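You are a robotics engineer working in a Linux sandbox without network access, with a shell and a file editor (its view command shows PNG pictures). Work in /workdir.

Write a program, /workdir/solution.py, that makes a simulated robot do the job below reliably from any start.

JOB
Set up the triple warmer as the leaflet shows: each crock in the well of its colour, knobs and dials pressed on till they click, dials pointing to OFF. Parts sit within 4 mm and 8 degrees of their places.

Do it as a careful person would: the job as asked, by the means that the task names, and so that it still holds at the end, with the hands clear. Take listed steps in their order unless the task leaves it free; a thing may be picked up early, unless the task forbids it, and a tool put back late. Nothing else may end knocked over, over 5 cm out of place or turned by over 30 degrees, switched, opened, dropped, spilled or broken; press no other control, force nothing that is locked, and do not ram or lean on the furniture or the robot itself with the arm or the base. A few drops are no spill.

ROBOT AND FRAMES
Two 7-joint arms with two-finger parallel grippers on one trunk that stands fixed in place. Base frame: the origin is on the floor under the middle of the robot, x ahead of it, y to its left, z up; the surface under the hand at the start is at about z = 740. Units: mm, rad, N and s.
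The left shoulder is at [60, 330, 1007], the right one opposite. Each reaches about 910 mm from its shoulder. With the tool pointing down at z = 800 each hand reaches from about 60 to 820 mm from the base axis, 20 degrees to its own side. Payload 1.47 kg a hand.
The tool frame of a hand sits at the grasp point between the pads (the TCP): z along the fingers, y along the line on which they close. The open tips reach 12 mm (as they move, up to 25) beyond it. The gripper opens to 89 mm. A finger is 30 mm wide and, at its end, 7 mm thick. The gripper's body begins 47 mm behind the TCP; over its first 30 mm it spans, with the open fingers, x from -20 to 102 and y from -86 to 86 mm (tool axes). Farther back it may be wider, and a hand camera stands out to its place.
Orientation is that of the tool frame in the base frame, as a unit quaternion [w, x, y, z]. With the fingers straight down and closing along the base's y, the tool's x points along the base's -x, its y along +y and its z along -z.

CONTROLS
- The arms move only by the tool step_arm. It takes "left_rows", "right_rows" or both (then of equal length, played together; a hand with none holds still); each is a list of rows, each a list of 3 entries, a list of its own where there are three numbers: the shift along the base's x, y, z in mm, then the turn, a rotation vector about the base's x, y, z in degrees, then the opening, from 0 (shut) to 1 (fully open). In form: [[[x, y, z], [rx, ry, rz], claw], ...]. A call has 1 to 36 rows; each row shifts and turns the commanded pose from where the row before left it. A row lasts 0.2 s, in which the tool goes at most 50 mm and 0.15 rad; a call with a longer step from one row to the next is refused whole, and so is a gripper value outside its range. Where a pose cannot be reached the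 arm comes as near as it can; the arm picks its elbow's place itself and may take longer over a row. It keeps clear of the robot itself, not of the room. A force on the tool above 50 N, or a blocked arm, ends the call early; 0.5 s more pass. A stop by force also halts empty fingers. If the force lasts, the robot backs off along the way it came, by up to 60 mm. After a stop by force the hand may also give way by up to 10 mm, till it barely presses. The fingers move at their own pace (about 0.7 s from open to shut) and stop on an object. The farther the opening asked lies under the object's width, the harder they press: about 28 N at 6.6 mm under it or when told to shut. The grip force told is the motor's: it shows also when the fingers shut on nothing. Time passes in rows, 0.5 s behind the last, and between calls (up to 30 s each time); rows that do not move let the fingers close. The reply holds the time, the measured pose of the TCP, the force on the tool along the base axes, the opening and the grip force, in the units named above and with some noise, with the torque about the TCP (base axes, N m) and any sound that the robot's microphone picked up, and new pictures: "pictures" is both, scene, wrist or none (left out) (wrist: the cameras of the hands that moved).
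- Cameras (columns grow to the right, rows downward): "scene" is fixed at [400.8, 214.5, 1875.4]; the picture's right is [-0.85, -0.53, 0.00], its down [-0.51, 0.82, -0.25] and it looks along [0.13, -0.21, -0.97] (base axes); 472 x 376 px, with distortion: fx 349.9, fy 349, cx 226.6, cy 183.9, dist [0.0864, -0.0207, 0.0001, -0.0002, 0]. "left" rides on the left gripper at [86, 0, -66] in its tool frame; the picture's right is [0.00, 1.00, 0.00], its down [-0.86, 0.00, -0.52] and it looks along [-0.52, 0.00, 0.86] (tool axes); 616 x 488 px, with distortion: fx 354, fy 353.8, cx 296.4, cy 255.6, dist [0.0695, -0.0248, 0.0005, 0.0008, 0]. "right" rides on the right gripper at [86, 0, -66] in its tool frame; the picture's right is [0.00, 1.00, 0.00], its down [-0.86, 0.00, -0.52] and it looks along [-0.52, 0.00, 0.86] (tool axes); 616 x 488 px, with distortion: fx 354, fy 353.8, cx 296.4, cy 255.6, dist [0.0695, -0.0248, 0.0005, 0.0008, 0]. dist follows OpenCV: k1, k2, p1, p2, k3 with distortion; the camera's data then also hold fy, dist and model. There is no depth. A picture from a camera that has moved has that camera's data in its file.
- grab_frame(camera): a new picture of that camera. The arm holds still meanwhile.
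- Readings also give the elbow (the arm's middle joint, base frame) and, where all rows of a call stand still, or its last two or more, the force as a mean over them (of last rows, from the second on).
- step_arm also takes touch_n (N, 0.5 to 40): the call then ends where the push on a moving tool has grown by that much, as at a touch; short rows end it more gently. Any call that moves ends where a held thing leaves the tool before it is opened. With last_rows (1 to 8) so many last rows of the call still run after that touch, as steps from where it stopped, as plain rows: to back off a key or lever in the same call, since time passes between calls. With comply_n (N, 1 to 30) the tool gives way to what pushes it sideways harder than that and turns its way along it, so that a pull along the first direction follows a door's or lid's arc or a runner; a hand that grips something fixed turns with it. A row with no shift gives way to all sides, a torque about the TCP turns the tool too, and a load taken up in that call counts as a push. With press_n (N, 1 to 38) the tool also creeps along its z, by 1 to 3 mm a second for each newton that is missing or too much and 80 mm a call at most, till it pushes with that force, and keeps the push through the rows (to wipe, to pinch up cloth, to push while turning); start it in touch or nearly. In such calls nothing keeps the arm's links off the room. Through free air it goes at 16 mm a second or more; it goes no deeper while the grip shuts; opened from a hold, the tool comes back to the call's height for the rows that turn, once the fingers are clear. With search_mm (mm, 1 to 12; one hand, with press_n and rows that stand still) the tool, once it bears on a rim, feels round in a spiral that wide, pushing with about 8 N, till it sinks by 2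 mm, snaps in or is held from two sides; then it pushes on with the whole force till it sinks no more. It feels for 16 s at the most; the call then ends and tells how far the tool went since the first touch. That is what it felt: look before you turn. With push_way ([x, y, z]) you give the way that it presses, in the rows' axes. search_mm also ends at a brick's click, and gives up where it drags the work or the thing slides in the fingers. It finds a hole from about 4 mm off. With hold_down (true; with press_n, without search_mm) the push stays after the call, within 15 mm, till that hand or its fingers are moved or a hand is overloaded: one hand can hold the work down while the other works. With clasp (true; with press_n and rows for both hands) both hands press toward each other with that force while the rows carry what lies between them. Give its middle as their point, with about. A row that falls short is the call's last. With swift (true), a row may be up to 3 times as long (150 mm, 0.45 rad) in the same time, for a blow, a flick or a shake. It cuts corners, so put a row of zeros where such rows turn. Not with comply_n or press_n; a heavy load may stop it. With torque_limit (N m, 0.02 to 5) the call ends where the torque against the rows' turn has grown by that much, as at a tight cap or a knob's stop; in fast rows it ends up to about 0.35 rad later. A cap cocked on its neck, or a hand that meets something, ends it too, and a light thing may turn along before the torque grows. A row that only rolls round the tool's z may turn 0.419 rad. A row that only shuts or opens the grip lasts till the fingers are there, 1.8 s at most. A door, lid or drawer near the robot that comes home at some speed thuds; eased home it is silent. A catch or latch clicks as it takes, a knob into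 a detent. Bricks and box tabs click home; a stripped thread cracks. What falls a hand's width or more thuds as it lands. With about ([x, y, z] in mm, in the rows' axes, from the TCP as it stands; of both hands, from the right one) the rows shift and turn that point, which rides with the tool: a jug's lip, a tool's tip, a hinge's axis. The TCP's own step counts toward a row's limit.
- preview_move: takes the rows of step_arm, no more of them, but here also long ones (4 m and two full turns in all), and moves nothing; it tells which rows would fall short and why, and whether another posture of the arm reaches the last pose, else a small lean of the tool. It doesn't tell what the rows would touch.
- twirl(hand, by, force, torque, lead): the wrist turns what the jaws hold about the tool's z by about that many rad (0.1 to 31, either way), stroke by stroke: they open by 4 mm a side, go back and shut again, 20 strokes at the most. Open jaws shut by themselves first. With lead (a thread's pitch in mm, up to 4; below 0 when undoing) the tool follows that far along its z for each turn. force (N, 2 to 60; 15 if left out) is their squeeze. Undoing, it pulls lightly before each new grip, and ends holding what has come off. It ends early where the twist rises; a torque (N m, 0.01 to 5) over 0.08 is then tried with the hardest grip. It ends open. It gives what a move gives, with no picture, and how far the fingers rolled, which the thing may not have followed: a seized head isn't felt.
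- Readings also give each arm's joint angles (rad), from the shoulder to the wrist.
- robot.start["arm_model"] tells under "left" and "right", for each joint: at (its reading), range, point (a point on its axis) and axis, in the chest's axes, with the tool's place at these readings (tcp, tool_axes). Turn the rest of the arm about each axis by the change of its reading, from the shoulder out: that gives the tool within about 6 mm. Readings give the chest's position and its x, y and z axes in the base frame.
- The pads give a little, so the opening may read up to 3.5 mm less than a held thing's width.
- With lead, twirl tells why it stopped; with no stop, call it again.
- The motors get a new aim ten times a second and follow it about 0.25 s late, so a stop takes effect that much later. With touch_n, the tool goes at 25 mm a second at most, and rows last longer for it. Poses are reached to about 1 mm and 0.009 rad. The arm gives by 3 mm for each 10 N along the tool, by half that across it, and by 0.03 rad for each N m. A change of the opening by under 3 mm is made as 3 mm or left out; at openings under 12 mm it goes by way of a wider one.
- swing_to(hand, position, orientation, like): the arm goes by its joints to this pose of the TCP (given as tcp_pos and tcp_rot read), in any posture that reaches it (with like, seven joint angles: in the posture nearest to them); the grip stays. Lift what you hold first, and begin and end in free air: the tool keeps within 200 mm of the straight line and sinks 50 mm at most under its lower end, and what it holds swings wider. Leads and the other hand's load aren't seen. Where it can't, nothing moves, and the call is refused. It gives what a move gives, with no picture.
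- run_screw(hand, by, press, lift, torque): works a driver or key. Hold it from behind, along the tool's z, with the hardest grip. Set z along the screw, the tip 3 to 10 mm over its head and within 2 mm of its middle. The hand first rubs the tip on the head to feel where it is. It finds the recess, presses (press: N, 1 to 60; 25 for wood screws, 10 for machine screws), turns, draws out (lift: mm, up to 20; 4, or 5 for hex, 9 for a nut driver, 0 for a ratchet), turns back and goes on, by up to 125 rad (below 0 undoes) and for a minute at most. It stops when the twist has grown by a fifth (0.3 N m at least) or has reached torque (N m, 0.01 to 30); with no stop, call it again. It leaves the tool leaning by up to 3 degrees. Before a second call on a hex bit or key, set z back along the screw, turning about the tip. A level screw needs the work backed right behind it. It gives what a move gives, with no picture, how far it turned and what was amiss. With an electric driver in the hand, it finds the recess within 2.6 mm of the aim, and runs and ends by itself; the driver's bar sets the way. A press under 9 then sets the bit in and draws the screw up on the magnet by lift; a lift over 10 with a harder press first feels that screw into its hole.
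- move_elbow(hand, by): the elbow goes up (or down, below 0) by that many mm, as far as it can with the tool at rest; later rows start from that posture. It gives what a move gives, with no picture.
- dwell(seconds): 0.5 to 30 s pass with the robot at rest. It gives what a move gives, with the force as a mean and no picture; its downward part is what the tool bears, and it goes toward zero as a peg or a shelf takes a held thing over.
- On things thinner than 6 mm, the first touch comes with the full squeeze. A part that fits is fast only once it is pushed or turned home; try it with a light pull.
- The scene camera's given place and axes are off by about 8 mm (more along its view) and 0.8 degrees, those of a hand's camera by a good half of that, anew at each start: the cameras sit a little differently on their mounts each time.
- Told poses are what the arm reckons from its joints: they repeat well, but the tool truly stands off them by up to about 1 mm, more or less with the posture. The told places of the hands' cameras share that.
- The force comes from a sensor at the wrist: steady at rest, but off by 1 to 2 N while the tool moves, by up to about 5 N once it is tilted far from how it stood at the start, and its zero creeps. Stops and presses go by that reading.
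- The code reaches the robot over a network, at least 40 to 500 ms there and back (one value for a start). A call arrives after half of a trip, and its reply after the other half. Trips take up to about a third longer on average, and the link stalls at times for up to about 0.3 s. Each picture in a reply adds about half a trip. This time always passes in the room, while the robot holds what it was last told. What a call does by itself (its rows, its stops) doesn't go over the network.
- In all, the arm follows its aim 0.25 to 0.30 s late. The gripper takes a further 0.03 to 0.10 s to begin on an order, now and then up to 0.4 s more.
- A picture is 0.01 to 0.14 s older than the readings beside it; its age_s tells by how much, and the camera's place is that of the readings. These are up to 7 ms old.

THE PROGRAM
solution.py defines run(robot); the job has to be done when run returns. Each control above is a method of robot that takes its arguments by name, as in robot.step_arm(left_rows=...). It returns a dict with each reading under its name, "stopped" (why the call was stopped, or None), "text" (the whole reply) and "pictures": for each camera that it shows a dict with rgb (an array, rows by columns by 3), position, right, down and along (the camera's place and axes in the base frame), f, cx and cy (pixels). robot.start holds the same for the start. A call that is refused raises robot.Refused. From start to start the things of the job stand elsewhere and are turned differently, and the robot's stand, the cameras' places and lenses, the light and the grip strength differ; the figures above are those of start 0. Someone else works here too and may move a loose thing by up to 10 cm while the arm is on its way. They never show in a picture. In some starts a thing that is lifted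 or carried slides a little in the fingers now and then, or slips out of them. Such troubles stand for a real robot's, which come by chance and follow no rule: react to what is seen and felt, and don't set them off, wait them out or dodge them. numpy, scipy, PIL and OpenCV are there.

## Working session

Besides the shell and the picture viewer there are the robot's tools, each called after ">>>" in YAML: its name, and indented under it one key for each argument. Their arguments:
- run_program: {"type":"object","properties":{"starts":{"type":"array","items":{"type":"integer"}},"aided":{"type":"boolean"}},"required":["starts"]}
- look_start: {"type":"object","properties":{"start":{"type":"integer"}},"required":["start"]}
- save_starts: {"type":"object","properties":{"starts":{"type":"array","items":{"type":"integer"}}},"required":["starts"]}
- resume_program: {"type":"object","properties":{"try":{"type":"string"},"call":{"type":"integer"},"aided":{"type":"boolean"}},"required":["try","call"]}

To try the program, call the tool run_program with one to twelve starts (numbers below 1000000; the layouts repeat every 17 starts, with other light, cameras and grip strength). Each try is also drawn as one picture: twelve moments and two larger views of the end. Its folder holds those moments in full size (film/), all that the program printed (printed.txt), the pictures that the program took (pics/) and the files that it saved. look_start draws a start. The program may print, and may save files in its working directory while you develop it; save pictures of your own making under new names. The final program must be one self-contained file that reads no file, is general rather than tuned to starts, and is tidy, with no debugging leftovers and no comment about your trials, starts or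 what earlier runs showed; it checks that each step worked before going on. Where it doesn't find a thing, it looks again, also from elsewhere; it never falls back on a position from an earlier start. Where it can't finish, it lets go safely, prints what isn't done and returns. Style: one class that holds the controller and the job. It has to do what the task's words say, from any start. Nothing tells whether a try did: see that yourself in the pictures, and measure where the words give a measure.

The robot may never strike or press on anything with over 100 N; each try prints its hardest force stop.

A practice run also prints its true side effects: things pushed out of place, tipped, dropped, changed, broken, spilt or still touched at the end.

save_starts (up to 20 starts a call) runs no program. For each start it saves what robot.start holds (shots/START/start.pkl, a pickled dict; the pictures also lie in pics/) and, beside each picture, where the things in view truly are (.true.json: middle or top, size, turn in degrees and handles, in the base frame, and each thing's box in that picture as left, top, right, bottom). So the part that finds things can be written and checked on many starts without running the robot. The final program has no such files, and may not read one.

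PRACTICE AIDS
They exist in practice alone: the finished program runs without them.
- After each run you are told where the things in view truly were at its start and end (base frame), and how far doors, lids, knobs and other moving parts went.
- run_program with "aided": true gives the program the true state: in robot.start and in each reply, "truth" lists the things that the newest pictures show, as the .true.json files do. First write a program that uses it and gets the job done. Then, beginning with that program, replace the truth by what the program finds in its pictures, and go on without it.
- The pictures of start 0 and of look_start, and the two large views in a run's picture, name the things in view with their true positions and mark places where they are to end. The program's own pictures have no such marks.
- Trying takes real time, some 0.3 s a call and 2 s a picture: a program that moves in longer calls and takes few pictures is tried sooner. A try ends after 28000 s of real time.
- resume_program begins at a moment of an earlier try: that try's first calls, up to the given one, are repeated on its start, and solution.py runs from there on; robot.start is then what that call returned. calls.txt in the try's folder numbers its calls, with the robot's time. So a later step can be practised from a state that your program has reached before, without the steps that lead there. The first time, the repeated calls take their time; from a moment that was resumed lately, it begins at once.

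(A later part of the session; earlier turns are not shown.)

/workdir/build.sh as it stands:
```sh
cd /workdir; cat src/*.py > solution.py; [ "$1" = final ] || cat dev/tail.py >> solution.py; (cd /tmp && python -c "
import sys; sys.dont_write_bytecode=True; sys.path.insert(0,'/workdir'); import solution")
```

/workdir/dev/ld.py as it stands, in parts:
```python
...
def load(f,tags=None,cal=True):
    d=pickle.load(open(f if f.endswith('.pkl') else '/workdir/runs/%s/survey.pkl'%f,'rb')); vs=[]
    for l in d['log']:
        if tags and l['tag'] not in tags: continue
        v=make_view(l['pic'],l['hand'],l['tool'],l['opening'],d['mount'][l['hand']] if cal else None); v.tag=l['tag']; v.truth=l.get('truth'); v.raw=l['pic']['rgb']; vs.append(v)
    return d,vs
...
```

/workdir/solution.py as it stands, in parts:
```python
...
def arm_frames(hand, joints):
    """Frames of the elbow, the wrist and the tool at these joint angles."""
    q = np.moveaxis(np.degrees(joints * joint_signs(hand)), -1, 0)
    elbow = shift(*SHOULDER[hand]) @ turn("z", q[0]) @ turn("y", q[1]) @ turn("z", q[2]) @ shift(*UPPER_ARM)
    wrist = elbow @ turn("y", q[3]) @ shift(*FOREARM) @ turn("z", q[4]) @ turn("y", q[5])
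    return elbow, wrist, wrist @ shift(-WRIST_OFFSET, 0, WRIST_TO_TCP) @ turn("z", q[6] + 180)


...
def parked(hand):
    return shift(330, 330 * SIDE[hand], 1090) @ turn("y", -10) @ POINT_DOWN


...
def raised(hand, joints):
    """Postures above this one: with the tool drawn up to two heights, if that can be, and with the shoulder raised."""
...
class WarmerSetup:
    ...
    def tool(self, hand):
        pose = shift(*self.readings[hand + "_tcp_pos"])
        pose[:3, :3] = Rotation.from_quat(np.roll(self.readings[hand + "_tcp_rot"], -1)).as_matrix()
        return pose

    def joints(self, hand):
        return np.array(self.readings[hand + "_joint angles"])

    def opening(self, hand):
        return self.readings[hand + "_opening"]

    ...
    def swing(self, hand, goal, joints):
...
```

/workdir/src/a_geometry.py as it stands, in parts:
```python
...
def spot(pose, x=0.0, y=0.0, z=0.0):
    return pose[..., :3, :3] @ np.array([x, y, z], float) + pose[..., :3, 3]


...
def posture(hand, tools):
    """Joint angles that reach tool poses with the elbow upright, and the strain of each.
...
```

>>> run_program:
  starts: [53,57,59,61,62,63,64,65,66,67,71,73]
  aided: true

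```text
start 53: the program ran to its end; ended at 1070 s after 643 calls; force stops 0; side effects: none; picture: runs/023_start53/film.png
truly, at the start (base frame, mm): triple warmer middle [605.0, -58.0, 780.0], turned -90.0 degrees; small red crock middle [405.0, 210.0, 787.0], turned -66.0 degrees; small lid middle [383.0, -455.0, 764.0], turned 147.0 degrees; lid rest middle [435.0, 67.0, 792.0], turned -90.0 degrees; small cream crock middle [747.0, 342.0, 783.0], turned 12.0 degrees; small lid middle [534.0, -316.0, 764.0], turned 84.0 degrees; lid rest middle [435.0, -18.0, 792.0], turned -90.0 degrees; small green crock middle [428.0, 431.0, 783.0], turned 10.0 degrees; small lid middle [627.0, -545.0, 760.0], turned 123.0 degrees; lid rest middle [435.0, -103.0, 792.0], turned -90.0 degrees; spoon cup middle [422.0, -283.0, 766.0], turned -180.0 degrees; lid knob middle [391.0, -301.0, 763.0], turned 91.0 degrees; grey dial middle [500.0, 341.0, 759.0], turned -104.0 degrees; lid knob middle [752.0, -436.0, 753.0], turned -101.0 degrees; grey dial middle [678.0, 433.0, 756.0], turned 51.0 degrees; lid knob middle [701.0, -353.0, 763.0], turned 176.0 degrees
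truly, at the end (base frame, mm): triple warmer middle [605.0, -58.0, 780.0], turned -90.0 degrees; small red crock middle [617.0, 62.0, 799.0], turned 40.0 degrees; small lid middle [618.0, -57.0, 844.0], turned 88.0 degrees; lid rest middle [686.0, 62.0, 830.0], turned -90.0 degrees; small cream crock middle [618.0, -57.0, 799.0], turned -34.0 degrees; small lid middle [616.0, 62.0, 844.0], turned 25.0 degrees; lid rest middle [686.0, -57.0, 830.0], turned -90.0 degrees; small green crock middle [619.0, -177.0, 799.0], turned -134.0 degrees; small lid middle [619.0, -178.0, 844.0], turned 48.0 degrees; lid rest middle [684.0, -177.0, 831.0], turned -90.0 degrees; spoon cup middle [543.0, -118.0, 814.0], turned 150.0 degrees; lid knob middle [618.0, -57.0, 858.0], turned 17.0 degrees; grey dial middle [536.0, -58.0, 817.0], turned -92.0 degrees; lid knob middle [619.0, -178.0, 858.0], turned -25.0 degrees; grey dial middle [536.0, 62.0, 817.0], turned -90.0 degrees; lid knob middle [616.0, 62.0, 858.0], turned -77.0 degrees
Setback: the crock isn't where it was
The warmer is set up.

start 57: the program ran to its end; ended at 1308 s after 792 calls; force stops 0; side effects: tw cup on the floor; picture: runs/023_start57/film.png
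truly, at the start (base frame, mm): triple warmer middle [664.0, -4.0, 780.0], turned -94.0 degrees; small red crock middle [774.0, 309.0, 784.0], turned 100.0 degrees; small lid middle [530.0, -512.0, 754.0], turned -29.0 degrees; lid rest middle [491.0, 114.0, 792.0], turned -91.0 degrees; small cream crock middle [702.0, 507.0, 783.0], turned -23.0 degrees; small lid middle [493.0, -297.0, 764.0], turned 24.0 degrees; lid rest middle [490.0, 29.0, 792.0], turned -91.0 degrees; small green crock middle [480.0, 404.0, 787.0], turned -90.0 degrees; small lid middle [760.0, -447.0, 763.0], turned 13.0 degrees; lid rest middle [489.0, -56.0, 792.0], turned -91.0 degrees; spoon cup middle [397.0, -204.0, 756.0], turned -35.0 degrees; lid knob middle [784.0, -327.0, 753.0], turned 60.0 degrees; grey dial middle [449.0, 233.0, 757.0], turned -149.0 degrees; lid knob middle [666.0, -296.0, 763.0], turned 92.0 degrees; lid knob middle [752.0, -257.0, 763.0], turned -82.0 degrees; grey dial middle [597.0, 434.0, 759.0], turned -56.0 degrees
truly, at the end (base frame, mm): triple warmer middle [664.0, -4.0, 780.0], turned -94.0 degrees; small red crock middle [685.0, 114.0, 799.0], turned 135.0 degrees; small lid middle [667.0, -124.0, 844.0], turned -150.0 degrees; lid rest middle [753.0, 111.0, 830.0], turned -94.0 degrees; small cream crock middle [676.0, -5.0, 799.0], turned -124.0 degrees; small lid middle [684.0, 114.0, 844.0], turned 142.0 degrees; lid rest middle [745.0, -9.0, 830.0], turned -94.0 degrees; small green crock middle [668.0, -125.0, 799.0], turned 121.0 degrees; small lid middle [676.0, -5.0, 844.0], turned 27.0 degrees; lid rest middle [737.0, -129.0, 830.0], turned -94.0 degrees; spoon cup middle [524.0, 446.0, 17.0], turned 80.0 degrees; lid knob middle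 [667.0, -124.0, 858.0], turned 12.0 degrees; grey dial middle [587.0, -119.0, 817.0], turned -94.0 degrees; lid knob middle [676.0, -5.0, 858.0], turned -168.0 degrees; grey dial middle [603.0, 121.0, 817.0], turned -93.0 degrees; lid knob middle [684.0, 114.0, 858.0], turned -92.0 degrees
Setback: the cup slipped out of the fingers
Setback: the right arm found no way
Setback: the right arm found no way
Setback: the right arm found no way
Setback: the cup isn't where it was
Setback: the cup wasn't found again
Not done: cup

start 59: the program ran to its end; ended at 1091 s after 664 calls; force stops 0; side effects: none; picture: runs/023_start59/film.png
truly, at the start (base frame, mm): triple warmer middle [625.0, 96.0, 780.0], turned -84.0 degrees; small red crock middle [565.0, 380.0, 787.0], turned -91.0 degrees; small lid middle [526.0, -362.0, 763.0], turned -60.0 degrees; lid rest middle [438.0, 208.0, 792.0], turned -90.0 degrees; small cream crock middle [696.0, 498.0, 787.0], turned -100.0 degrees; small lid middle [470.0, -186.0, 764.0], turned -142.0 degrees; lid rest middle [438.0, 123.0, 792.0], turned -90.0 degrees; small green crock middle [412.0, 477.0, 787.0], turned -125.0 degrees; small lid middle [726.0, -332.0, 762.0], turned -145.0 degrees; lid rest middle [438.0, 38.0, 792.0], turned -90.0 degrees; spoon cup middle [376.0, 110.0, 771.0], turned 124.0 degrees; lid knob middle [734.0, -191.0, 753.0], turned 29.0 degrees; grey dial middle [574.0, 476.0, 759.0], turned 96.0 degrees; lid knob middle [367.0, -129.0, 753.0], turned 165.0 degrees; grey dial middle [386.0, 307.0, 749.0], turned -138.0 degrees; lid knob middle [621.0, -389.0, 753.0], turned 105.0 degrees
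truly, at the end (base frame, mm): triple warmer middle [625.0, 96.0, 780.0], turned -84.0 degrees; small red crock middle [625.0, 217.0, 799.0], turned -10.0 degrees; small lid middle [650.0, -22.0, 844.0], turned 105.0 degrees; lid rest middle [693.0, 225.0, 830.0], turned -83.0 degrees; small cream crock middle [636.0, 97.0, 799.0], turned 164.0 degrees; small lid middle [624.0, 218.0, 844.0], turned -119.0 degrees; lid rest middle [706.0, 105.0, 830.0], turned -84.0 degrees; small green crock middle [651.0, -22.0, 799.0], turned 14.0 degrees; small lid middle [636.0, 98.0, 844.0], turned -94.0 degrees; lid rest middle [720.0, -14.0, 830.0], turned -83.0 degrees; spoon cup middle [570.0, 29.0, 814.0], turned -139.0 degrees; lid knob middle [624.0, 218.0, 858.0], turned 109.0 degrees; grey dial middle [570.0, -31.0, 817.0], turned -82.0 degrees; lid knob middle [636.0, 98.0, 858.0], turned 113.0 degrees; grey dial middle [501.0, 188.0, 756.0], turned -140.0 degrees; lid knob middle [650.0, -22.0, 858.0], turned -144.0 degrees
Setback: the dial slipped out of the fingers
Setback: the left arm found no way
Setback: the dial isn't where it was
Setback: there is no way to take the dial
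Setback: there is no way to take the dial
Setback: there is no way to take the dial
Setback: there is no way to take the dial
Setback: there is no way to take the dial
Setback: there is no way to take the dial
Setback: there is no way to take the dial
Setback: the lid slipped out of the fingers
Setback: the fingers didn't close on the lid as they should
Setback: the lid isn't where it was
Not done: red dial

start 61: the program ran to its end; ended at 926 s after 601 calls; force stops 0; side effects: none; picture: runs/023_start61/film.png
truly, at the start (base frame, mm): triple warmer middle [619.0, 46.0, 780.0], turned -88.0 degrees; small red crock middle [535.0, 319.0, 787.0], turned -89.0 degrees; small lid middle [405.0, -287.0, 764.0], turned 140.0 degrees; lid rest middle [435.0, 167.0, 792.0], turned -90.0 degrees; small cream crock middle [663.0, 503.0, 785.0], turned 32.0 degrees; small lid middle [555.0, -242.0, 764.0], turned -90.0 degrees; lid rest middle [435.0, 82.0, 792.0], turned -90.0 degrees; small green crock middle [381.0, 355.0, 787.0], turned -142.0 degrees; small lid middle [760.0, -336.0, 759.0], turned -43.0 degrees; lid rest middle [435.0, -3.0, 792.0], turned -90.0 degrees; spoon cup middle [459.0, -183.0, 767.0], turned -178.0 degrees; lid knob middle [651.0, -380.0, 763.0], turned 150.0 degrees; grey dial middle [445.0, 245.0, 756.0], turned -164.0 degrees; lid knob middle [596.0, -422.0, 753.0], turned -79.0 degrees; grey dial middle [639.0, 336.0, 759.0], turned -166.0 degrees; lid knob middle [706.0, -215.0, 763.0], turned 30.0 degrees
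truly, at the end (base frame, mm): triple warmer middle [619.0, 46.0, 780.0], turned -88.0 degrees; small red crock middle [628.0, 166.0, 799.0], turned 3.0 degrees; small lid middle [633.0, 46.0, 844.0], turned -7.0 degrees; lid rest middle [697.0, 168.0, 830.0], turned -88.0 degrees; small cream crock middle [633.0, 46.0, 799.0], turned -43.0 degrees; small lid middle [627.0, 167.0, 844.0], turned -117.0 degrees; lid rest middle [700.0, 47.0, 830.0], turned -88.0 degrees; small green crock middle [636.0, -75.0, 799.0], turned 9.0 degrees; small lid middle [636.0, -75.0, 844.0], turned -100.0 degrees; lid rest middle [701.0, -72.0, 831.0], turned -88.0 degrees; spoon cup middle [559.0, -16.0, 814.0], turned 151.0 degrees; lid knob middle [633.0, 46.0, 858.0], turned 108.0 degrees; grey dial middle [553.0, -76.0, 817.0], turned -88.0 degrees; lid knob middle [636.0, -75.0, 858.0], turned 118.0 degrees; grey dial middle [550.0, 44.0, 817.0], turned -88.0 degrees; lid knob middle [627.0, 167.0, 858.0], turned 3.0 degrees
Setback: the fingers didn't close on the dial as they should
Setback: the dial isn't where it was
The warmer is set up.

start 62: the program ran to its end; ended at 1241 s after 590 calls; force stops 0; side effects: none; picture: runs/023_start62/film.png
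truly, at the start (base frame, mm): triple warmer middle [605.0, 42.0, 780.0], turned -90.0 degrees; small red crock middle [395.0, 469.0, 787.0], turned 124.0 degrees; small lid middle [450.0, -438.0, 760.0], turned 73.0 degrees; lid rest middle [435.0, 167.0, 792.0], turned -90.0 degrees; small cream crock middle [654.0, 471.0, 787.0], turned 9.0 degrees; small lid middle [582.0, -251.0, 764.0], turned 116.0 degrees; lid rest middle [435.0, 82.0, 792.0], turned -90.0 degrees; small green crock middle [385.0, 306.0, 787.0], turned -151.0 degrees; small lid middle [655.0, -412.0, 763.0], turned 126.0 degrees; lid rest middle [435.0, -3.0, 792.0], turned -90.0 degrees; spoon cup middle [363.0, 28.0, 771.0], turned 24.0 degrees; lid knob middle [540.0, -341.0, 763.0], turned -103.0 degrees; grey dial middle [541.0, 530.0, 749.0], turned 62.0 degrees; lid knob middle [366.0, -163.0, 754.0], turned -50.0 degrees; grey dial middle [738.0, 199.0, 749.0], turned -25.0 degrees; lid knob middle [746.0, -308.0, 753.0], turned 134.0 degrees
truly, at the end (base frame, mm): triple warmer middle [605.0, 42.0, 780.0], turned -90.0 degrees; small red crock middle [618.0, 163.0, 799.0], turned -175.0 degrees; small lid middle [615.0, -78.0, 844.0], turned 163.0 degrees; lid rest middle [686.0, 163.0, 830.0], turned -91.0 degrees; small cream crock middle [617.0, 43.0, 799.0], turned -19.0 degrees; small lid middle [617.0, 164.0, 844.0], turned 72.0 degrees; lid rest middle [684.0, 43.0, 831.0], turned -90.0 degrees; small green crock middle [616.0, -78.0, 799.0], turned 0.0 degrees; small lid middle [617.0, 41.0, 844.0], turned -112.0 degrees; lid rest middle [686.0, -78.0, 830.0], turned -90.0 degrees; spoon cup middle [542.0, -17.0, 814.0], turned 23.0 degrees; lid knob middle [615.0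, -78.0, 858.0], turned -177.0 degrees; grey dial middle [536.0, 42.0, 817.0], turned -91.0 degrees; lid knob middle [617.0, 164.0, 858.0], turned 34.0 degrees; grey dial middle [738.0, 199.0, 749.0], turned -25.0 degrees; lid knob middle [617.0, 41.0, 858.0], turned 166.0 degrees
Setback: there is no way to take the dial
Setback: there is no way to take the dial
Setback: there is no way to take the dial
Setback: there is no way to take the dial
Setback: there is no way to take the dial
Setback: there is no way to take the dial
Setback: there is no way to take the dial
Setback: there is no way to take the dial
Setback: there is no way to take the dial
Setback: there is no way to take the dial
Setback: the fingers didn't close on the knob as they should
Setback: the knob isn't where it was
Not done: red dial

start 63: the program ran to its end; ended at 1115 s after 631 calls; force stops 0; side effects: none; picture: runs/023_start63/film.png
truly, at the start (base frame, mm): triple warmer middle [705.0, 42.0, 780.0], turned -90.0 degrees; small red crock middle [636.0, 317.0, 787.0], turned -88.0 degrees; small lid middle [528.0, -387.0, 764.0], turned -93.0 degrees; lid rest middle [525.0, 144.0, 792.0], turned -93.0 degrees; small cream crock middle [824.0, 346.0, 784.0], turned -75.0 degrees; small lid middle [639.0, -251.0, 764.0], turned -93.0 degrees; lid rest middle [521.0, 60.0, 792.0], turned -93.0 degrees; small green crock middle [484.0, 415.0, 787.0], turned 28.0 degrees; small lid middle [760.0, -407.0, 764.0], turned 72.0 degrees; lid rest middle [517.0, -25.0, 792.0], turned -93.0 degrees; spoon cup middle [617.0, -399.0, 781.0], turned 129.0 degrees; lid knob middle [746.0, -307.0, 763.0], turned 34.0 degrees; grey dial middle [629.0, 517.0, 749.0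], turned 23.0 degrees; lid knob middle [860.0, -215.0, 753.0], turned -137.0 degrees; grey dial middle [492.0, 313.0, 759.0], turned -149.0 degrees; lid knob middle [753.0, -194.0, 763.0], turned -16.0 degrees
truly, at the end (base frame, mm): triple warmer middle [705.0, 42.0, 780.0], turned -90.0 degrees; small red crock middle [719.0, 161.0, 799.0], turned -25.0 degrees; small lid middle [719.0, -79.0, 844.0], turned 14.0 degrees; lid rest middle [786.0, 162.0, 830.0], turned 90.0 degrees; small cream crock middle [719.0, 42.0, 799.0], turned -58.0 degrees; small lid middle [720.0, 161.0, 844.0], turned -138.0 degrees; lid rest middle [786.0, 42.0, 830.0], turned 91.0 degrees; small green crock middle [719.0, -78.0, 799.0], turned 89.0 degrees; small lid middle [719.0, 42.0, 844.0], turned 147.0 degrees; lid rest middle [786.0, -78.0, 830.0], turned -90.0 degrees; spoon cup middle [643.0, -19.0, 814.0], turned -96.0 degrees; lid knob middle [719.0, -79.0, 858.0], turned 21.0 degrees; grey dial middle [636.0, 162.0, 817.0], turned -92.0 degrees; lid knob middle [719.0, 42.0, 858.0], turned -61.0 degrees; grey dial middle [636.0, 42.0, 817.0], turned -92.0 degrees; lid knob middle [720.0, 161.0, 858.0], turned -45.0 degrees
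Setback: the cream rest doesn't go in
The warmer is set up.

start 64: the program ran to its end; ended at 969 s after 542 calls; force stops 0; side effects: none; picture: runs/023_start64/film.png
truly, at the start (base frame, mm): triple warmer middle [505.0, -8.0, 780.0], turned -90.0 degrees; small red crock middle [463.0, 277.0, 787.0], turned -90.0 degrees; small lid middle [328.0, -390.0, 764.0], turned -173.0 degrees; lid rest middle [322.0, 105.0, 792.0], turned -91.0 degrees; small cream crock middle [560.0, 414.0, 787.0], turned 83.0 degrees; small lid middle [463.0, -521.0, 759.0], turned -175.0 degrees; lid rest middle [320.0, 20.0, 792.0], turned -91.0 degrees; small green crock middle [342.0, 358.0, 787.0], turned 87.0 degrees; small lid middle [653.0, -455.0, 760.0], turned -117.0 degrees; lid rest middle [319.0, -65.0, 792.0], turned -91.0 degrees; spoon cup middle [283.0, -181.0, 781.0], turned -127.0 degrees; lid knob middle [424.0, -360.0, 763.0], turned 125.0 degrees; grey dial middle [557.0, 281.0, 759.0], turned 33.0 degrees; lid knob middle [442.0, -296.0, 763.0], turned -121.0 degrees; grey dial middle [431.0, 461.0, 749.0], turned 40.0 degrees; lid knob middle [522.0, -257.0, 763.0], turned -30.0 degrees
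truly, at the end (base frame, mm): triple warmer middle [505.0, -8.0, 780.0], turned -90.0 degrees; small red crock middle [519.0, 111.0, 799.0], turned -138.0 degrees; small lid middle [518.0, 110.0, 844.0], turned -8.0 degrees; lid rest middle [586.0, 112.0, 830.0], turned -90.0 degrees; small cream crock middle [518.0, -8.0, 799.0], turned 157.0 degrees; small lid middle [519.0, -127.0, 844.0], turned -117.0 degrees; lid rest middle [586.0, -8.0, 830.0], turned -90.0 degrees; small green crock middle [518.0, -128.0, 799.0], turned -140.0 degrees; small lid middle [517.0, -8.0, 844.0], turned -162.0 degrees; lid rest middle [586.0, -128.0, 830.0], turned -90.0 degrees; spoon cup middle [442.0, -68.0, 814.0], turned -77.0 degrees; lid knob middle [519.0, -127.0, 858.0], turned -116.0 degrees; grey dial middle [436.0, -8.0, 817.0], turned -89.0 degrees; lid knob middle [517.0, -8.0, 858.0], turned -12.0 degrees; grey dial middle [436.0, 112.0, 817.0], turned -91.0 degrees; lid knob middle [518.0, 110.0, 858.0], turned 149.0 degrees
The warmer is set up.

start 65: the program ran to its end; ended at 1086 s after 629 calls; force stops 0; side effects: none; picture: runs/023_start65/film.png
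truly, at the start (base frame, mm): triple warmer middle [655.0, 42.0, 780.0], turned -90.0 degrees; small red crock middle [583.0, 319.0, 787.0], turned -88.0 degrees; small lid middle [538.0, -455.0, 760.0], turned -177.0 degrees; lid rest middle [485.0, 167.0, 792.0], turned -90.0 degrees; small cream crock middle [789.0, 392.0, 777.0], turned -6.0 degrees; small lid middle [660.0, -290.0, 764.0], turned -14.0 degrees; lid rest middle [485.0, 82.0, 792.0], turned -90.0 degrees; small green crock middle [471.0, 415.0, 787.0], turned -88.0 degrees; small lid middle [705.0, -405.0, 763.0], turned 97.0 degrees; lid rest middle [485.0, -3.0, 792.0], turned -90.0 degrees; spoon cup middle [413.0, 11.0, 771.0], turned -70.0 degrees; lid knob middle [424.0, -197.0, 754.0], turned -147.0 degrees; grey dial middle [689.0, 508.0, 749.0], turned -158.0 degrees; lid knob middle [488.0, -186.0, 753.0], turned 51.0 degrees; lid knob middle [858.0, -238.0, 754.0], turned -169.0 degrees; grey dial middle [487.0, 297.0, 759.0], turned 19.0 degrees
truly, at the end (base frame, mm): triple warmer middle [655.0, 42.0, 780.0], turned -90.0 degrees; small red crock middle [667.0, 162.0, 799.0], turned 34.0 degrees; small lid middle [668.0, -78.0, 844.0], turned -55.0 degrees; lid rest middle [736.0, 163.0, 830.0], turned -90.0 degrees; small cream crock middle [668.0, 42.0, 799.0], turned -49.0 degrees; small lid middle [666.0, 162.0, 844.0], turned -43.0 degrees; lid rest middle [736.0, 42.0, 830.0], turned -90.0 degrees; small green crock middle [669.0, -77.0, 799.0], turned 64.0 degrees; small lid middle [667.0, 43.0, 844.0], turned -128.0 degrees; lid rest middle [736.0, -78.0, 830.0], turned -90.0 degrees; spoon cup middle [593.0, -18.0, 814.0], turned 34.0 degrees; lid knob middle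 [667.0, 43.0, 858.0], turned -112.0 degrees; grey dial middle [586.0, 162.0, 817.0], turned -93.0 degrees; lid knob middle [666.0, 162.0, 858.0], turned 173.0 degrees; grey dial middle [586.0, -78.0, 817.0], turned -89.0 degrees; lid knob middle [668.0, -78.0, 858.0], turned 179.0 degrees
Setback: the dial has moved
Setback: the dial isn't where it was
The warmer is set up.

start 66: the program ran to its end; ended at 1208 s after 760 calls; force stops 0; side effects: none; picture: runs/023_start66/film.png
truly, at the start (base frame, mm): triple warmer middle [570.0, -54.0, 780.0], turned -90.0 degrees; small red crock middle [501.0, 215.0, 787.0], turned 160.0 degrees; small lid middle [337.0, -460.0, 764.0], turned 19.0 degrees; lid rest middle [405.0, 63.0, 792.0], turned -96.0 degrees; small cream crock middle [665.0, 353.0, 787.0], turned -108.0 degrees; small lid middle [451.0, -320.0, 764.0], turned 89.0 degrees; lid rest middle [396.0, -21.0, 792.0], turned -96.0 degrees; small green crock middle [358.0, 352.0, 787.0], turned -170.0 degrees; small lid middle [660.0, -325.0, 761.0], turned 85.0 degrees; lid rest middle [387.0, -106.0, 792.0], turned -96.0 degrees; spoon cup middle [332.0, -262.0, 763.0], turned 169.0 degrees; lid knob middle [373.0, -365.0, 763.0], turned -100.0 degrees; grey dial middle [385.0, 232.0, 759.0], turned 36.0 degrees; lid knob middle [298.0, -289.0, 754.0], turned -120.0 degrees; grey dial middle [455.0, 408.0, 749.0], turned 55.0 degrees; lid knob middle [568.0, -546.0, 753.0], turned -69.0 degrees
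truly, at the end (base frame, mm): triple warmer middle [570.0, -54.0, 780.0], turned -90.0 degrees; small red crock middle [584.0, 66.0, 799.0], turned -94.0 degrees; small lid middle [581.0, -175.0, 844.0], turned 94.0 degrees; lid rest middle [652.0, 66.0, 830.0], turned -90.0 degrees; small cream crock middle [583.0, -53.0, 799.0], turned -107.0 degrees; small lid middle [582.0, -53.0, 844.0], turned -167.0 degrees; lid rest middle [651.0, -55.0, 830.0], turned -90.0 degrees; small green crock middle [582.0, -173.0, 799.0], turned -34.0 degrees; small lid middle [584.0, 66.0, 844.0], turned 114.0 degrees; lid rest middle [651.0, -175.0, 830.0], turned -90.0 degrees; spoon cup middle [507.0, -113.0, 814.0], turned 180.0 degrees; lid knob middle [582.0, -53.0, 858.0], turned -160.0 degrees; grey dial middle [500.0, -173.0, 817.0], turned -89.0 degrees; lid knob middle [584.0, 66.0, 858.0], turned 148.0 degrees; grey dial middle [502.0, 67.0, 817.0], turned -90.0 degrees; lid knob middle [581.0, -175.0, 858.0], turned 112.0 degrees
Setback: the cream dial doesn't go in
Setback: the cream dial doesn't go in
The warmer is set up.

start 67: the program ran to its end; ended at 949 s after 596 calls; force stops 0; side effects: none; picture: runs/023_start67/film.png
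truly, at the start (base frame, mm): triple warmer middle [595.0, 38.0, 780.0], turned -91.0 degrees; small red crock middle [580.0, 315.0, 787.0], turned -88.0 degrees; small lid middle [426.0, -374.0, 764.0], turned -155.0 degrees; lid rest middle [435.0, 167.0, 792.0], turned -90.0 degrees; small cream crock middle [721.0, 407.0, 787.0], turned 149.0 degrees; small lid middle [580.0, -243.0, 764.0], turned -90.0 degrees; lid rest middle [435.0, 82.0, 792.0], turned -90.0 degrees; small green crock middle [454.0, 457.0, 787.0], turned -115.0 degrees; small lid middle [726.0, -413.0, 762.0], turned -161.0 degrees; lid rest middle [435.0, -3.0, 792.0], turned -90.0 degrees; spoon cup middle [372.0, 48.0, 771.0], turned -98.0 degrees; lid knob middle [737.0, -211.0, 763.0], turned -140.0 degrees; grey dial middle [594.0, 526.0, 749.0], turned 174.0 degrees; lid knob middle [622.0, -422.0, 753.0], turned 44.0 degrees; grey dial middle [438.0, 319.0, 759.0], turned -115.0 degrees; lid knob middle [743.0, -119.0, 753.0], turned -35.0 degrees
truly, at the end (base frame, mm): triple warmer middle [595.0, 38.0, 780.0], turned -91.0 degrees; small red crock middle [608.0, 158.0, 799.0], turned 2.0 degrees; small lid middle [606.0, 39.0, 844.0], turned -6.0 degrees; lid rest middle [677.0, 158.0, 830.0], turned -90.0 degrees; small cream crock middle [607.0, 38.0, 799.0], turned 56.0 degrees; small lid middle [607.0, 158.0, 844.0], turned -135.0 degrees; lid rest middle [676.0, 38.0, 830.0], turned -91.0 degrees; small green crock middle [606.0, -82.0, 799.0], turned 20.0 degrees; small lid middle [606.0, -82.0, 844.0], turned -24.0 degrees; lid rest middle [675.0, -82.0, 830.0], turned -91.0 degrees; spoon cup middle [531.0, -21.0, 814.0], turned -99.0 degrees; lid knob middle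 [606.0, 39.0, 858.0], turned -95.0 degrees; lid knob middle [606.0, -82.0, 858.0], turned 59.0 degrees; grey dial middle [526.0, 39.0, 817.0], turned -92.0 degrees; lid knob middle [607.0, 158.0, 858.0], turned -21.0 degrees; grey dial middle [525.0, -81.0, 817.0], turned -91.0 degrees
Setback: the crock slipped out of the fingers
The warmer is set up.

start 71: the program ran to its end; ended at 961 s after 635 calls; force stops 0; side effects: none; picture: runs/023_start71/film.png
truly, at the start (base frame, mm): triple warmer middle [503.0, -109.0, 780.0], turned -90.0 degrees; small red crock middle [314.0, 148.0, 787.0], turned -137.0 degrees; small lid middle [314.0, -456.0, 764.0], turned -178.0 degrees; lid rest middle [311.0, 9.0, 792.0], turned -88.0 degrees; small cream crock middle [588.0, 233.0, 787.0], turned 94.0 degrees; small lid middle [457.0, -387.0, 764.0], turned -90.0 degrees; lid rest middle [315.0, -76.0, 792.0], turned -88.0 degrees; small lid middle [650.0, -469.0, 760.0], turned 77.0 degrees; lid rest middle [319.0, -161.0, 792.0], turned -88.0 degrees; spoon cup middle [267.0, -344.0, 771.0], turned -92.0 degrees; lid knob middle [266.0, -549.0, 753.0], turned 166.0 degrees; grey dial middle [523.0, 373.0, 749.0], turned -42.0 degrees; lid knob middle [447.0, -612.0, 753.0], turned -95.0 degrees; grey dial middle [596.0, 370.0, 749.0], turned -28.0 degrees; lid knob middle [545.0, -516.0, 763.0], turned -23.0 degrees; grey dial middle [540.0, 127.0, 759.0], turned 98.0 degrees
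truly, at the end (base frame, mm): triple warmer middle [503.0, -109.0, 780.0], turned -90.0 degrees; small red crock middle [517.0, 11.0, 799.0], turned -168.0 degrees; small lid middle [517.0, -231.0, 844.0], turned -108.0 degrees; lid rest middle [584.0, 11.0, 830.0], turned -90.0 degrees; small cream crock middle [516.0, -108.0, 799.0], turned 94.0 degrees; small lid middle [516.0, 11.0, 844.0], turned 13.0 degrees; lid rest middle [584.0, -108.0, 830.0], turned -90.0 degrees; small green crock middle [517.0, -230.0, 799.0], turned -129.0 degrees; small lid middle [516.0, -108.0, 844.0], turned 33.0 degrees; lid rest middle [585.0, -228.0, 830.0], turned -90.0 degrees; spoon cup middle [441.0, -168.0, 814.0], turned -31.0 degrees; lid knob middle [517.0, -231.0, 858.0], turned -61.0 degrees; grey dial middle [434.0, -109.0, 817.0], turned -88.0 degrees; lid knob middle [516.0, -108.0, 858.0], turned -88.0 degrees; grey dial middle [434.0, 11.0, 817.0], turned -90.0 degrees; lid knob middle [516.0, 11.0, 858.0], turned -169.0 degrees
Setback: the crock slipped out of the fingers
The warmer is set up.

start 73: the program ran to its end; ended at 1173 s after 710 calls; force stops 0; side effects: none; picture: runs/023_start73/film.png
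truly, at the start (base frame, mm): triple warmer middle [605.0, 92.0, 780.0], turned -90.0 degrees; small red crock middle [609.0, 372.0, 787.0], turned 159.0 degrees; small lid middle [425.0, -317.0, 764.0], turned 169.0 degrees; lid rest middle [420.0, 217.0, 792.0], turned -90.0 degrees; small cream crock middle [642.0, 598.0, 783.0], turned 162.0 degrees; small lid middle [588.0, -240.0, 764.0], turned 80.0 degrees; lid rest middle [420.0, 132.0, 792.0], turned -90.0 degrees; small green crock middle [455.0, 557.0, 787.0], turned 74.0 degrees; small lid middle [682.0, -366.0, 762.0], turned 89.0 degrees; lid rest middle [420.0, 47.0, 792.0], turned -90.0 degrees; spoon cup middle [386.0, -22.0, 781.0], turned -14.0 degrees; lid knob middle [596.0, -397.0, 753.0], turned -61.0 degrees; grey dial middle [401.0, 380.0, 759.0], turned 117.0 degrees; lid knob middle [450.0, -98.0, 755.0], turned -138.0 degrees; grey dial middle [718.0, 328.0, 755.0], turned 171.0 degrees; lid knob middle [682.0, -203.0, 763.0], turned -87.0 degrees
truly, at the end (base frame, mm): triple warmer middle [605.0, 92.0, 780.0], turned -90.0 degrees; small red crock middle [618.0, 213.0, 799.0], turned 161.0 degrees; small lid middle [617.0, 90.0, 844.0], turned -70.0 degrees; lid rest middle [686.0, 211.0, 830.0], turned -90.0 degrees; small cream crock middle [618.0, 91.0, 799.0], turned 85.0 degrees; small lid middle [617.0, 213.0, 844.0], turned 50.0 degrees; lid rest middle [686.0, 92.0, 830.0], turned -90.0 degrees; small green crock middle [618.0, -28.0, 799.0], turned -109.0 degrees; small lid middle [617.0, -29.0, 844.0], turned -107.0 degrees; lid rest middle [686.0, -28.0, 830.0], turned -90.0 degrees; spoon cup middle [542.0, 32.0, 814.0], turned 123.0 degrees; lid knob middle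 [617.0, -29.0, 858.0], turned 118.0 degrees; grey dial middle [536.0, 92.0, 817.0], turned -89.0 degrees; lid knob middle [617.0, 213.0, 858.0], turned -131.0 degrees; grey dial middle [536.0, -28.0, 817.0], turned -89.0 degrees; lid knob middle [617.0, 90.0, 858.0], turned -146.0 degrees
Setback: not found: knob
Setback: the knob isn't where it was
The warmer is set up.
```

```bash
cd /workdir; python dev/an.py 023 700 | grep -E "start(57|59|62|63|66|73)"; echo; awk '/plan_seating cup/{f=1} f' runs/023_start57/log.txt | cut -c1-235 | head -60
```

```text
023_start57 WRONG #109 rest [490.3 116.1 787.5] t0 [491.0, 114.0, 792.0] 0; #134 relay(dial t38 c1.4); #154 green-dial:2taps; #233 relay(dial t0 cNone); #238 relay(crock t0 c1.3); #290 green-crock:2taps; #440 red-knob:2taps; #515 green-knob:2taps; #559 relay(cup t91 c5.3); !pick_up the cup slipped out of the fingers; #577 comb(cup); #589 relay(cup t91 c5.3); REFUSED; REFUSED; REFUSED; REFUSED; REFUSED; REFUSED; !set_down the right arm found no way; #614 relay(cup t91 c5.3); REFUSED; REFUSED; REFUSED; REFUSED; REFUSED; REFUSED; !set_down the right arm found no way; #639 relay(cup t92 c5.4); REFUSED; REFUSED; REFUSED; REFUSED; REFUSED; REFUSED; !set_down the right arm found no way; THUD#655; #674 comb(cup
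023_start59 #152 comb(dial); #163 green-dial:cost8.3; REFUSED; REFUSED; REFUSED; REFUSED; REFUSED; REFUSED; !set_down something lies where the dial was to go; #200 comb(dial); #212 relay(dial t90 cNone); #217 green-dial:2taps; #299 relay(dial t91 cNone); #305 relay(dial t91 cNone); #311 relay(dial t91 cNone); #317 relay(dial t91 cNone); #323 relay(dial t91 cNone); #329 relay(dial t91 cNone); !pick_up the lid slipped out of the fingers; #425 comb(lid); !pick_up the fingers didn't close on the lid as they should; #506 comb(lid); cpu196
023_start62 WRONG #109 rest [435.8 171.5 790.7] t3 [434.0, 167.0, 792.0] 0; #109 red-rest:2taps; #144 relay(dial t0 cNone); #149 relay(dial t0 cNone); #155 relay(dial t0 cNone); #160 relay(dial t0 cNone); #165 green-dial:2taps; #245 relay(dial t0 cNone); #251 relay(dial t0 cNone); #256 relay(dial t0 cNone); #262 relay(dial t0 cNone); #267 relay(dial t0 cNone); #272 relay(dial t0 cNone); #422 relay(knob t76 c2.6); !pick_up the fingers didn't close on the knob as they should; #497 comb(knob); cpu207
023_start63 REFUSED; REFUSED; #86 cream-rest:15taps; REFUSED; #261 cream-dial:3taps; #309 red-dial:3taps; #379 cream-crock:cost4.8; STOP#572; #533 cream-knob:3taps; cpu70
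023_start66 #114 cream-rest:3taps; #208 cream-dial:15taps; #289 cream-dial:15taps; #370 cream-dial:2taps; WRONG #679 cup [ 332.  -261.2  762.2] t103 [333.0, -262.0, 763.0] 77; #679 relay(cup t103 c3.4); #698 relay(cup t179 c3.0); #720 relay(cup t90 c2.4); cpu123
023_start73 #245 relay(dial t25 c1.8); #340 red-dial:2taps; #539 comb(knob); #551 relay(knob t100 c2.2); #574 relay(knob t80 c2.2); cpu153

862 #559 plan_seating cup<414.1 -179.0 756.5 t91.2 h41> cup ->   cpu0.0
862 #559 plan_relay cup<414.1 -179.0 756.5 t91.2 h41> -> move(right c5.3 lean-50 w34 sp14 pick<383.6 -222.4 771.9 t138.8 h55> put<516.6 -408.1 802.7 t130.0 h60>)  cpu7.3
875 #563 confirm cup<414.2 -178.5 756.5 t91.2 h41> view152 ->   cpu0.0
   #567 step_arm {} <383.1 -220.9 817.2 t138.8 h55> F [0.8 1.  0.7] op 0.0 stopped in row 4 (right hand): the held thing left the tool; 
!! pick_up the cup slipped out of the fingers
891 #577 comb cup [view153 view154 view155 view156 view157] [ 383.1 -220.9  817.2] -> [cup<410.6 -178.8 756.7 t91.3 h84> s0.70 cup<375.2 -230.5 756.8 t91.4 h-115> s0.59]  cpu7.9
905 #583 locate cup<410.7 -178.9 756.8 t91.5 h-20> -> True  cpu1.1
905 #583 find_again cup<410.7 -178.9 756.8 t91.5 h-20> ->   cpu9.6
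911 #589 locate cup<410.8 -179.1 756.8 t91.7 h39> -> True  cpu0.5
911 #589 plan_seating cup<410.8 -179.1 756.8 t91.7 h39> cup ->   cpu0.0
911 #589 plan_relay cup<410.8 -179.1 756.8 t91.7 h39> -> move(right c5.3 lean-50 w34 sp14 pick<380.7 -223.0 771.8 t138.3 h56> put<516.6 -408.1 802.7 t130.0 h60>)  cpu7.2
924 #593 confirm cup<410.8 -178.7 756.8 t91.7 h38> view164 ->   cpu0.0
931 #597 pick_up cup<410.8 -178.7 756.8 t91.7 h38> move(right c5.3 lean-50 w34 sp14 pick<380.7 -223.0 771.8 t138.3 h56> put<516.6 -408.1 802.7 t130.0 h60>) ->   cpu0.1
   REFUSED swing_to it found no way there; nothing moved
   REFUSED swing_to it found no way there; nothing moved
   REFUSED swing_to it found no way there; nothing moved
   REFUSED swing_to it found no way there; nothing moved
   REFUSED swing_to it found no way there; nothing moved
   REFUSED swing_to it found no way there; nothing moved
!! set_down the right arm found no way
937 #601 see_load view165 ->  held [ 30.5   0.5 -46.4] lean -49.7 roll -0.3 spin -179.2 cpu0.0
945 #605 set_down <380.7 -223.0 771.8 t138.3 h56> ->   cpu0.1
945 #605 put_back  ->   cpu0.1
956 #614 locate cup<410.8 -179.8 756.7 t91.5 h34> -> True  cpu0.7
956 #614 plan_seating cup<410.8 -179.8 756.7 t91.5 h34> cup ->   cpu0.0
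956 #614 plan_relay cup<410.8 -179.8 756.7 t91.5 h34> -> move(right c5.3 lean-50 w34 sp14 pick<380.0 -223.1 771.9 t138.5 h55> put<516.6 -408.1 802.7 t130.0 h60>)  cpu7.9
970 #618 confirm cup<410.7 -179.6 756.7 t91.5 h34> view169 ->   cpu0.0
976 #622 pick_up cup<410.7 -179.6 756.7 t91.5 h34> move(right c5.3 lean-50 w34 sp14 pick<380.0 -223.1 771.9 t138.5 h55> put<516.6 -408.1 802.7 t130.0 h60>) ->   cpu0.1
   REFUSED swing_to it found no way there; nothing moved
   REFUSED swing_to it found no way there; nothing moved
   REFUSED swing_to it found no way there; nothing moved
   REFUSED swing_to it found no way there; nothing moved
   REFUSED swing_to it found no way there; nothing moved
   REFUSED swing_to it found no way there; nothing moved
!! set_down the right arm found no way
983 #626 see_load view170 ->  held [ 28.9   0.2 -48.1] lean -46.3 roll -0.0 spin -179.1 cpu0.0
990 #630 set_down <380.0 -223.1 771.9 t138.5 h55> ->   cpu0.1
990 #630 put_back  ->   cpu0.1
1003 #639 locate cup<411.3 -180.9 757.1 t92.0 h48> -> True  cpu0.7
1003 #639 plan_seating cup<411.3 -180.9 757.1 t92.0 h48> cup ->   cpu0.0
1003 #639 plan_relay cup<411.3 -180.9 757.1 t92.0 h48> -> move(right c5.4 lean-50 w34 sp14 pick<380.3 -224.2 771.8 t138.0 h54> put<516.6 -408.1 802.7 t130.0 h60>)  cpu7.4
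1016 #643 confirm cup<411.2 -180.6 757.1 t91.9 h48> view174 ->   cpu0.0
1022 #647 pick_up cup<411.2 -180.6 757.1 t91.9 h48> move(right c5.4 lean-50 w34 sp14 pick<380.3 -224.2 771.8 t138.0 h54> put<516.6 -408.1 802.7 t130.0 h60>) ->   cpu0.1
   REFUSED swing_to it found no way there; nothing moved
   REFUSED swing_to it found no way there; nothing moved
   REFUSED swing_to it found no way there; nothing moved
   REFUSED swing_to it found no way there; nothing moved
   REFUSED swing_to it found no way there; nothing moved
   REFUSED swing_to it found no way there; nothing moved
!! set_down the right arm found no way
1028 #651 see_load view175 ->  held [ 27.6   0.2 -49.7] lean -46.0 roll -0.1 spin 179.9 cpu0.0
   #653 step_arm {'touch_n': 3} <378.8 -225.4 772.3 t133.8 h54> F [0.3 0.7 1.3] op 32.6 stopped in row 7 (right hand): the force on the tool changed 
   #655 step_arm {} <378.5 -225.5 827.4 t133.9 h54> F [1.  0.9 0.9] op 47.3  ['heard: thud']
1036 #655 set_down <380.3 -224.2 771.8 t138.0 h54> ->   cpu0.1
1036 #655 put_back  ->   cpu0.1
1049 #664 locate cup<410.9 -180.8 757.9 t92.3 h55> -> False  cpu1.2
1061 #674 comb cup [view179 view180 view181 view182 view183] [ 392.8 -205.9  756.7] -> []  cpu7.6
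1088 #686 comb cup [view184 view185 view186 view187 view188 view189] [ 618.3 -288.8  807.7] [265 290] -> []  cpu10.0
1124 #699 comb cup [view190 view191 view192 view193 view194 view195] [618.3 281.2 807.7] [265 290] -> [cup<442.4 151.1 843.4 t89.1 h-178> s0.37]  cpu10.4
1149 #705 locate cup<442.4 151.1 843.4 t89.1 h-178> -> False  cpu1.2
```

```bash
cd /workdir && sed -n '594,612p' runs/023_start57/calls.txt | cut -c1-330; echo; awk '/plan_seating dial/{f=1} f' runs/023_start59/log.txt | cut -c1-235 | head -42
```

```text
594 925.2 s step_arm
595 928.0 s step_arm
596 929.3 s step_arm
597 930.9 s step_arm
598 932.4 s swing_to
599 934.5 s step_arm
600 937.2 s swing_to
601 937.3 s grab_frame
602 940.0 s step_arm
603 942.0 s step_arm
604 943.0 s step_arm
605 944.6 s step_arm
606 945.8 s step_arm
607 948.1 s swing_to
608 950.1 s swing_to
609 952.0 s swing_to
610 952.1 s grab_frame
611 954.4 s swing_to
612 954.4 s grab_frame

230 #134 plan_seating dial<385.6 307.5 740.5 t0.3 h42> green dial -> move(left c1.4 lean-10 w31 sp14 pick<381.9 306.6 770.8 t170.2 h12> put<568.9 -33.4 838.4 t170.0 h67>)  cpu0.6
233 #137 confirm dial<385.6 307.4 740.5 t0.3 h42> view45 ->   cpu0.0
240 #141 pick_up dial<385.6 307.4 740.5 t0.3 h42> move(left c1.4 lean-10 w31 sp14 pick<381.9 306.6 770.8 t170.2 h12> put<568.9 -33.4 838.4 t170.0 h67>) ->   cpu0.1
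   #142 swing_to {} <522.2 145.1 878.3 t169.8 h41> F [-2.4 -5.1  0.2] op 0.0 stopped (left hand): the held thing left the tool; the comma 
256 #152 comb dial [view46 view47 view48 view49 view50] [522.2 145.1 878.3] -> [dial<499.9 189.7 740.9 t5.0 h154> s0.78 dial<431.7 122.2 759.5 t131.4 h-180> s0.45]  cpu8.8
271 #158 locate dial<499.6 189.8 740.7 t0.1 h96> -> True  cpu1.3
271 #158 find_again dial<499.6 189.8 740.7 t0.1 h96> ->   cpu10.8
279 #163 locate dial<499.5 190.1 740.6 t0.2 h96> -> True  cpu0.9
279 #163 plan_seating dial<499.5 190.1 740.6 t0.2 h96> green dial -> move(left c8.3 lean50 w31 sp14 pick<488.4 188.9 770.1 t130.0 h6> put<559.3 -31.3 837.5 t130.0 h7>)  cpu0.8
287 #167 confirm dial<499.5 189.5 740.6 t0.2 h96> view56 ->   cpu0.0
294 #171 pick_up dial<499.5 189.5 740.6 t0.2 h96> move(left c8.3 lean50 w31 sp14 pick<488.4 188.9 770.1 t130.0 h6> put<559.3 -31.3 837.5 t130.0 h7>) ->   cpu0.2
   REFUSED swing_to it found no way there; nothing moved
   REFUSED swing_to it found no way there; nothing moved
   REFUSED swing_to it found no way there; nothing moved
   REFUSED swing_to it found no way there; nothing moved
   REFUSED swing_to it found no way there; nothing moved
   REFUSED swing_to it found no way there; nothing moved
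310 #179 see_load view57 ->  held [-16.7   0.7 -27.9] lean 51.3 roll 0.0 spin 94.8 cpu0.0
   #180 step_arm {'touch_n': 3} <487.8 189.2 784.3 t129.1 h-2> F [-1.2 -0.1  0.3] op 30.7 stopped in row 10 (left hand): the force on the tool changed 
!! set_down something lies where the dial was to go
   #182 step_arm {'touch_n': 3} <488.5 189.0 812.3 t128.6 h-2> F [-1.9 -0.2  0.7] op 30.7 stopped in row 6 (left hand): the force on the tool changed  
319 #184 put_back  ->   cpu0.2
328 #190 locate dial<499.9 189.6 781.9 t0.4 h96> -> False  cpu1.1
341 #200 comb dial [view60 view61 view62 view63 view64] [499.9 189.5 790.9] -> [dial<495.1 195.7 756.1 t91.6 h53> s0.54 dial<431.8 127.3 760.3 t131.9 h170> s0.45 dial<431.6 207.4 759.6 t130.8 h180> s0.37]  cpu8.5
356 #206 locate dial<495.2 195.4 756.3 t91.4 h62> -> True  cpu1.5
356 #206 find_again dial<495.2 195.4 756.3 t91.4 h62> ->   cpu10.6
363 #212 locate dial<506.5 182.3 756.2 t90.3 h-70> -> True  cpu0.9
363 #212 plan_seating dial<506.5 182.3 756.2 t90.3 h-70> green dial ->   cpu0.0
363 #212 plan_relay dial<506.5 182.3 756.2 t90.3 h-70> ->   cpu11.0
381 #217 locate dial<573.4 477.3 750.4 t0.1 h-84> -> True  cpu0.6
381 #217 plan_seating dial<573.4 477.3 750.4 t0.1 h-84> green dial -> move(left c0.9 lean0 w31 sp14 pick<573.4 477.3 779.8 t179.9 h66> put<570.4 -30.0 837.5 t180.0 h-113>)  cpu0.5
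384 #220 confirm dial<573.3 477.2 750.4 t0.1 h-84> view73 ->   cpu0.0
391 #224 pick_up dial<573.3 477.2 750.4 t0.1 h-84> move(left c0.9 lean0 w31 sp14 pick<573.4 477.3 779.8 t179.9 h66> put<570.4 -30.0 837.5 t180.0 h-113>) ->   cpu0.1
396 #227 see_load view74 ->  held [  0.1  -0.7 -26.9] lean 0.3 roll -0.1 spin -145.7 cpu0.0
396 #227 track_deck view74 ->  <624.9 97.4 809.3 t0.0 h7> 6.55 cpu0.0
398 #229 see_load view75 ->  held [ -0.4  -1.  -27.2] lean 0.1 roll -0.2 spin -146.5 cpu0.0
398 #229 track_deck view75 ->  <624.9 97.4 809.3 t0.0 h7> 6.57 cpu0.0
   #232 step_arm {'touch_n': 4} <571.1 -31.0 845.6 t179.7 h-117> F [-1.4  0.7  0.6] op 30.7 stopped in row 5 (left hand): the force on the tool changed  
403 #235 see_load view76 ->  held [ -0.8  -0.8 -27.4] lean 0.1 roll -0.1 spin -146.4 cpu0.0
403 #235 track_deck view76 ->  <624.9 97.5 809.5 t0.0 h7> 6.55 cpu0.0
405 #237 see_load view77 ->  held [ -0.7  -0.7 -27.1] lean 0.2 roll -0.1 spin -146.3 cpu0.0
405 #237 track_deck view77 ->  <625.0 97.3 809.3 t0.0 h7> 6.55 cpu0.0
```

```bash
cd /workdir && sed -n '168,184p' runs/023_start59/calls.txt | cut -c1-100 | tr '\n' ';'; ls runs/023_start59/s | head -20 | tr '\n' ' '; cat dev/res.sh; cat > dev/q37.py <<'EOF'
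exec(open('dev/ld.py').read())
for run,n in (('023_start59',56),('023_start59',57),('023_start57',164),('023_start57',165)):
    d=pickle.load(open('runs/%s/v/%03d.pkl'%(run,n),'rb')); print(run,n,d['hand'],spot(d['tool']),d['tool'][:3,2],posture(d['hand'],d['tool']))
d=pickle.load(open('runs/023_start59/v/057.pkl','rb')); t=d['tool'].copy(); t[:3,3]=(559.3,-31.3,897); print(posture('left',t))
s=pickle.load(open('shots/1/start.pkl','rb')); print([j['range'] for j in s['arm_model']['left']['joints']] if 'joints' in s['arm_model']['left'] else s['arm_model']['left'])
EOF
python dev/q37.py
```

```text
168 288.3 s step_arm;169 291.1 s step_arm;170 292.6 s step_arm;171 294.1 s step_arm;172 296.6 s step_arm;173 299.0 s step_arm;174 301.5 s step_arm;175 303.9 s step_arm;176 306.2 s step_arm;177 308.0 s swing_to;178 310.1 s swing_to;179 310.2 s grab_frame;180 313.2 s step_arm;181 314.8 s step_arm;182 316.6 s step_arm;183 317.6 s step_arm;184 319.2 s step_arm;0000.pkl 0061.pkl 0083.pkl 0084.pkl 0105.pkl 0106.pkl 0127.pkl 0128.pkl 0142.pkl 0184.pkl 0190.pkl 0212.pkl 0242.pkl 0253.pkl 0260.pkl 0282.pkl 0292.pkl 0293.pkl 0299.pkl 0305.pkl # sh dev/res.sh 018_start6 CALL [extra.py] : build a solution that resumes from the state saved at that call
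cd /workdir; sh build.sh; python - "$1" "$2" <<'P'
import sys,pickle,glob
f=glob.glob('/workdir/runs/%s*/s/%04d.pkl'%(sys.argv[1],int(sys.argv[2])))[0]
open('/workdir/solution.py','a').write('\n_STATE = %r\n'%pickle.dumps((int(sys.argv[2]),pickle.load(open(f,'rb'))),2))
P
[ -z "$3" ] || cat $3 >> solution.py
023_start59 56 left [488.7 189.2 829.7] [ 0.76  0.08 -0.64] (array([ 0.73,  0.35,  0.  ,  2.7 ,  0.91, -0.81, -0.11]), array(2.24))
023_start59 57 left [488.5 188.7 830. ] [ 0.76  0.08 -0.64] (array([ 0.73,  0.35,  0.  ,  2.7 ,  0.89, -0.81, -0.1 ]), array(2.25))
023_start57 164 right [ 380.4 -222.7  831.5] [ 0.38  0.55 -0.74] (array([-0.38,  0.14, -0.  ,  2.83, -1.55, -0.71,  0.26]), array(3.37))
023_start57 165 right [ 380.7 -223.1  831.2] [ 0.38  0.55 -0.75] (array([-0.38,  0.14, -0.  ,  2.82, -1.55, -0.71,  0.27]), array(3.36))
(array([ 0.76,  0.35,  0.  ,  2.  , -1.39,  0.63,  1.99]), array(0.62))
{'at': [0.65345, -0.36477, -0.25848, 2.05774, -0.0925, 1.43867, -2.71783], 'range': [[-3.05433, 3.05433], [-2.02458, 2.05949], [-3.05433, 3.05433], [-0.05236, 3.15905], [-3.05433, 3.05433], [-1.65806, 3.10669], [-3.05433, 3.05433]], 'point': [[60.0, 330.0, 0.0], [60.0, 330.0, 0.0], [-23.0, 393.5, 273.7], [22.8, 375.4, 291.8], [344.6, 238.1, 323.0], [344.6, 238.1, 323.0], [413.8, 207.0, 225.9]], 'axis': [[0.0, 0.0, -1.0], [0.608, 0.794, 0.0], [0.2832, -0.2169, -0.9342], [0.3982, 0.9128, -0.0912], [-0.9036, 0.4074, 0.1325], [0.4111, 0.9116, 0.0004], [0.0005, -0.0006, 1.0]], 'slides': [False, False, False, False, False, False, False], 'tcp': [413.7, 207.1, 76.1], 'tool_axes': [[-1.0, -0.0002, 0.0005], [-0.0002, 1.0, 0.0006], [-0.0005, 0.0006, -1.0]]}
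```

```bash
cd /workdir && sh build.sh final && cat >> solution.py <<'EOF'

def run(robot):
    np.set_printoptions(suppress=True, precision=2, linewidth=200)
    w = WarmerSetup(robot); h = "left"; w.claw[h] = 0.0
    def tr(j, name):
        g = arm_frames(h, j)[2]
        try:
            w.swing(h, g, j); print(name, 'ok', j, '->', w.joints(h), spot(g), w.opening(h)); return True
        except robot.Refused as e:
            print(name, 'REFUSED', j, spot(g), g[:3, 2], str(e)[:300]); return False
    j0 = w.joints(h); print('start', j0, posture(h, w.tool(h))[0], w.opening(h))
    t = w.tool(h); t[:3, 3] = (559.3, -31.3, 897); end = posture(h, t)[0]
    for k, j in enumerate(raised(h, j0)): print('raised', j, spot(arm_frames(h, j)[2]))
    tr(end, 'direct')
    tr(posture(h, parked(h))[0], 'park')
    for k, j in enumerate(raised(h, j0)):
        if tr(j, 'raised%d' % k): tr(j0, 'back')
    up = j0 - [0, 0.4, 0, 0, 0, 0, 0]
    tr(up, 'up')
    p = posture(h, parked(h))[0]
    for f in (1, 0.75, 0.5, 0.35, 0.2, 0.1):
        if tr(up + f * (p - up), 'part %.2f' % f): tr(up, 'back')
    for j in np.linspace(up, p, 9)[1:]: tr(j, 'piece')
EOF
```

```text
(no output)
```

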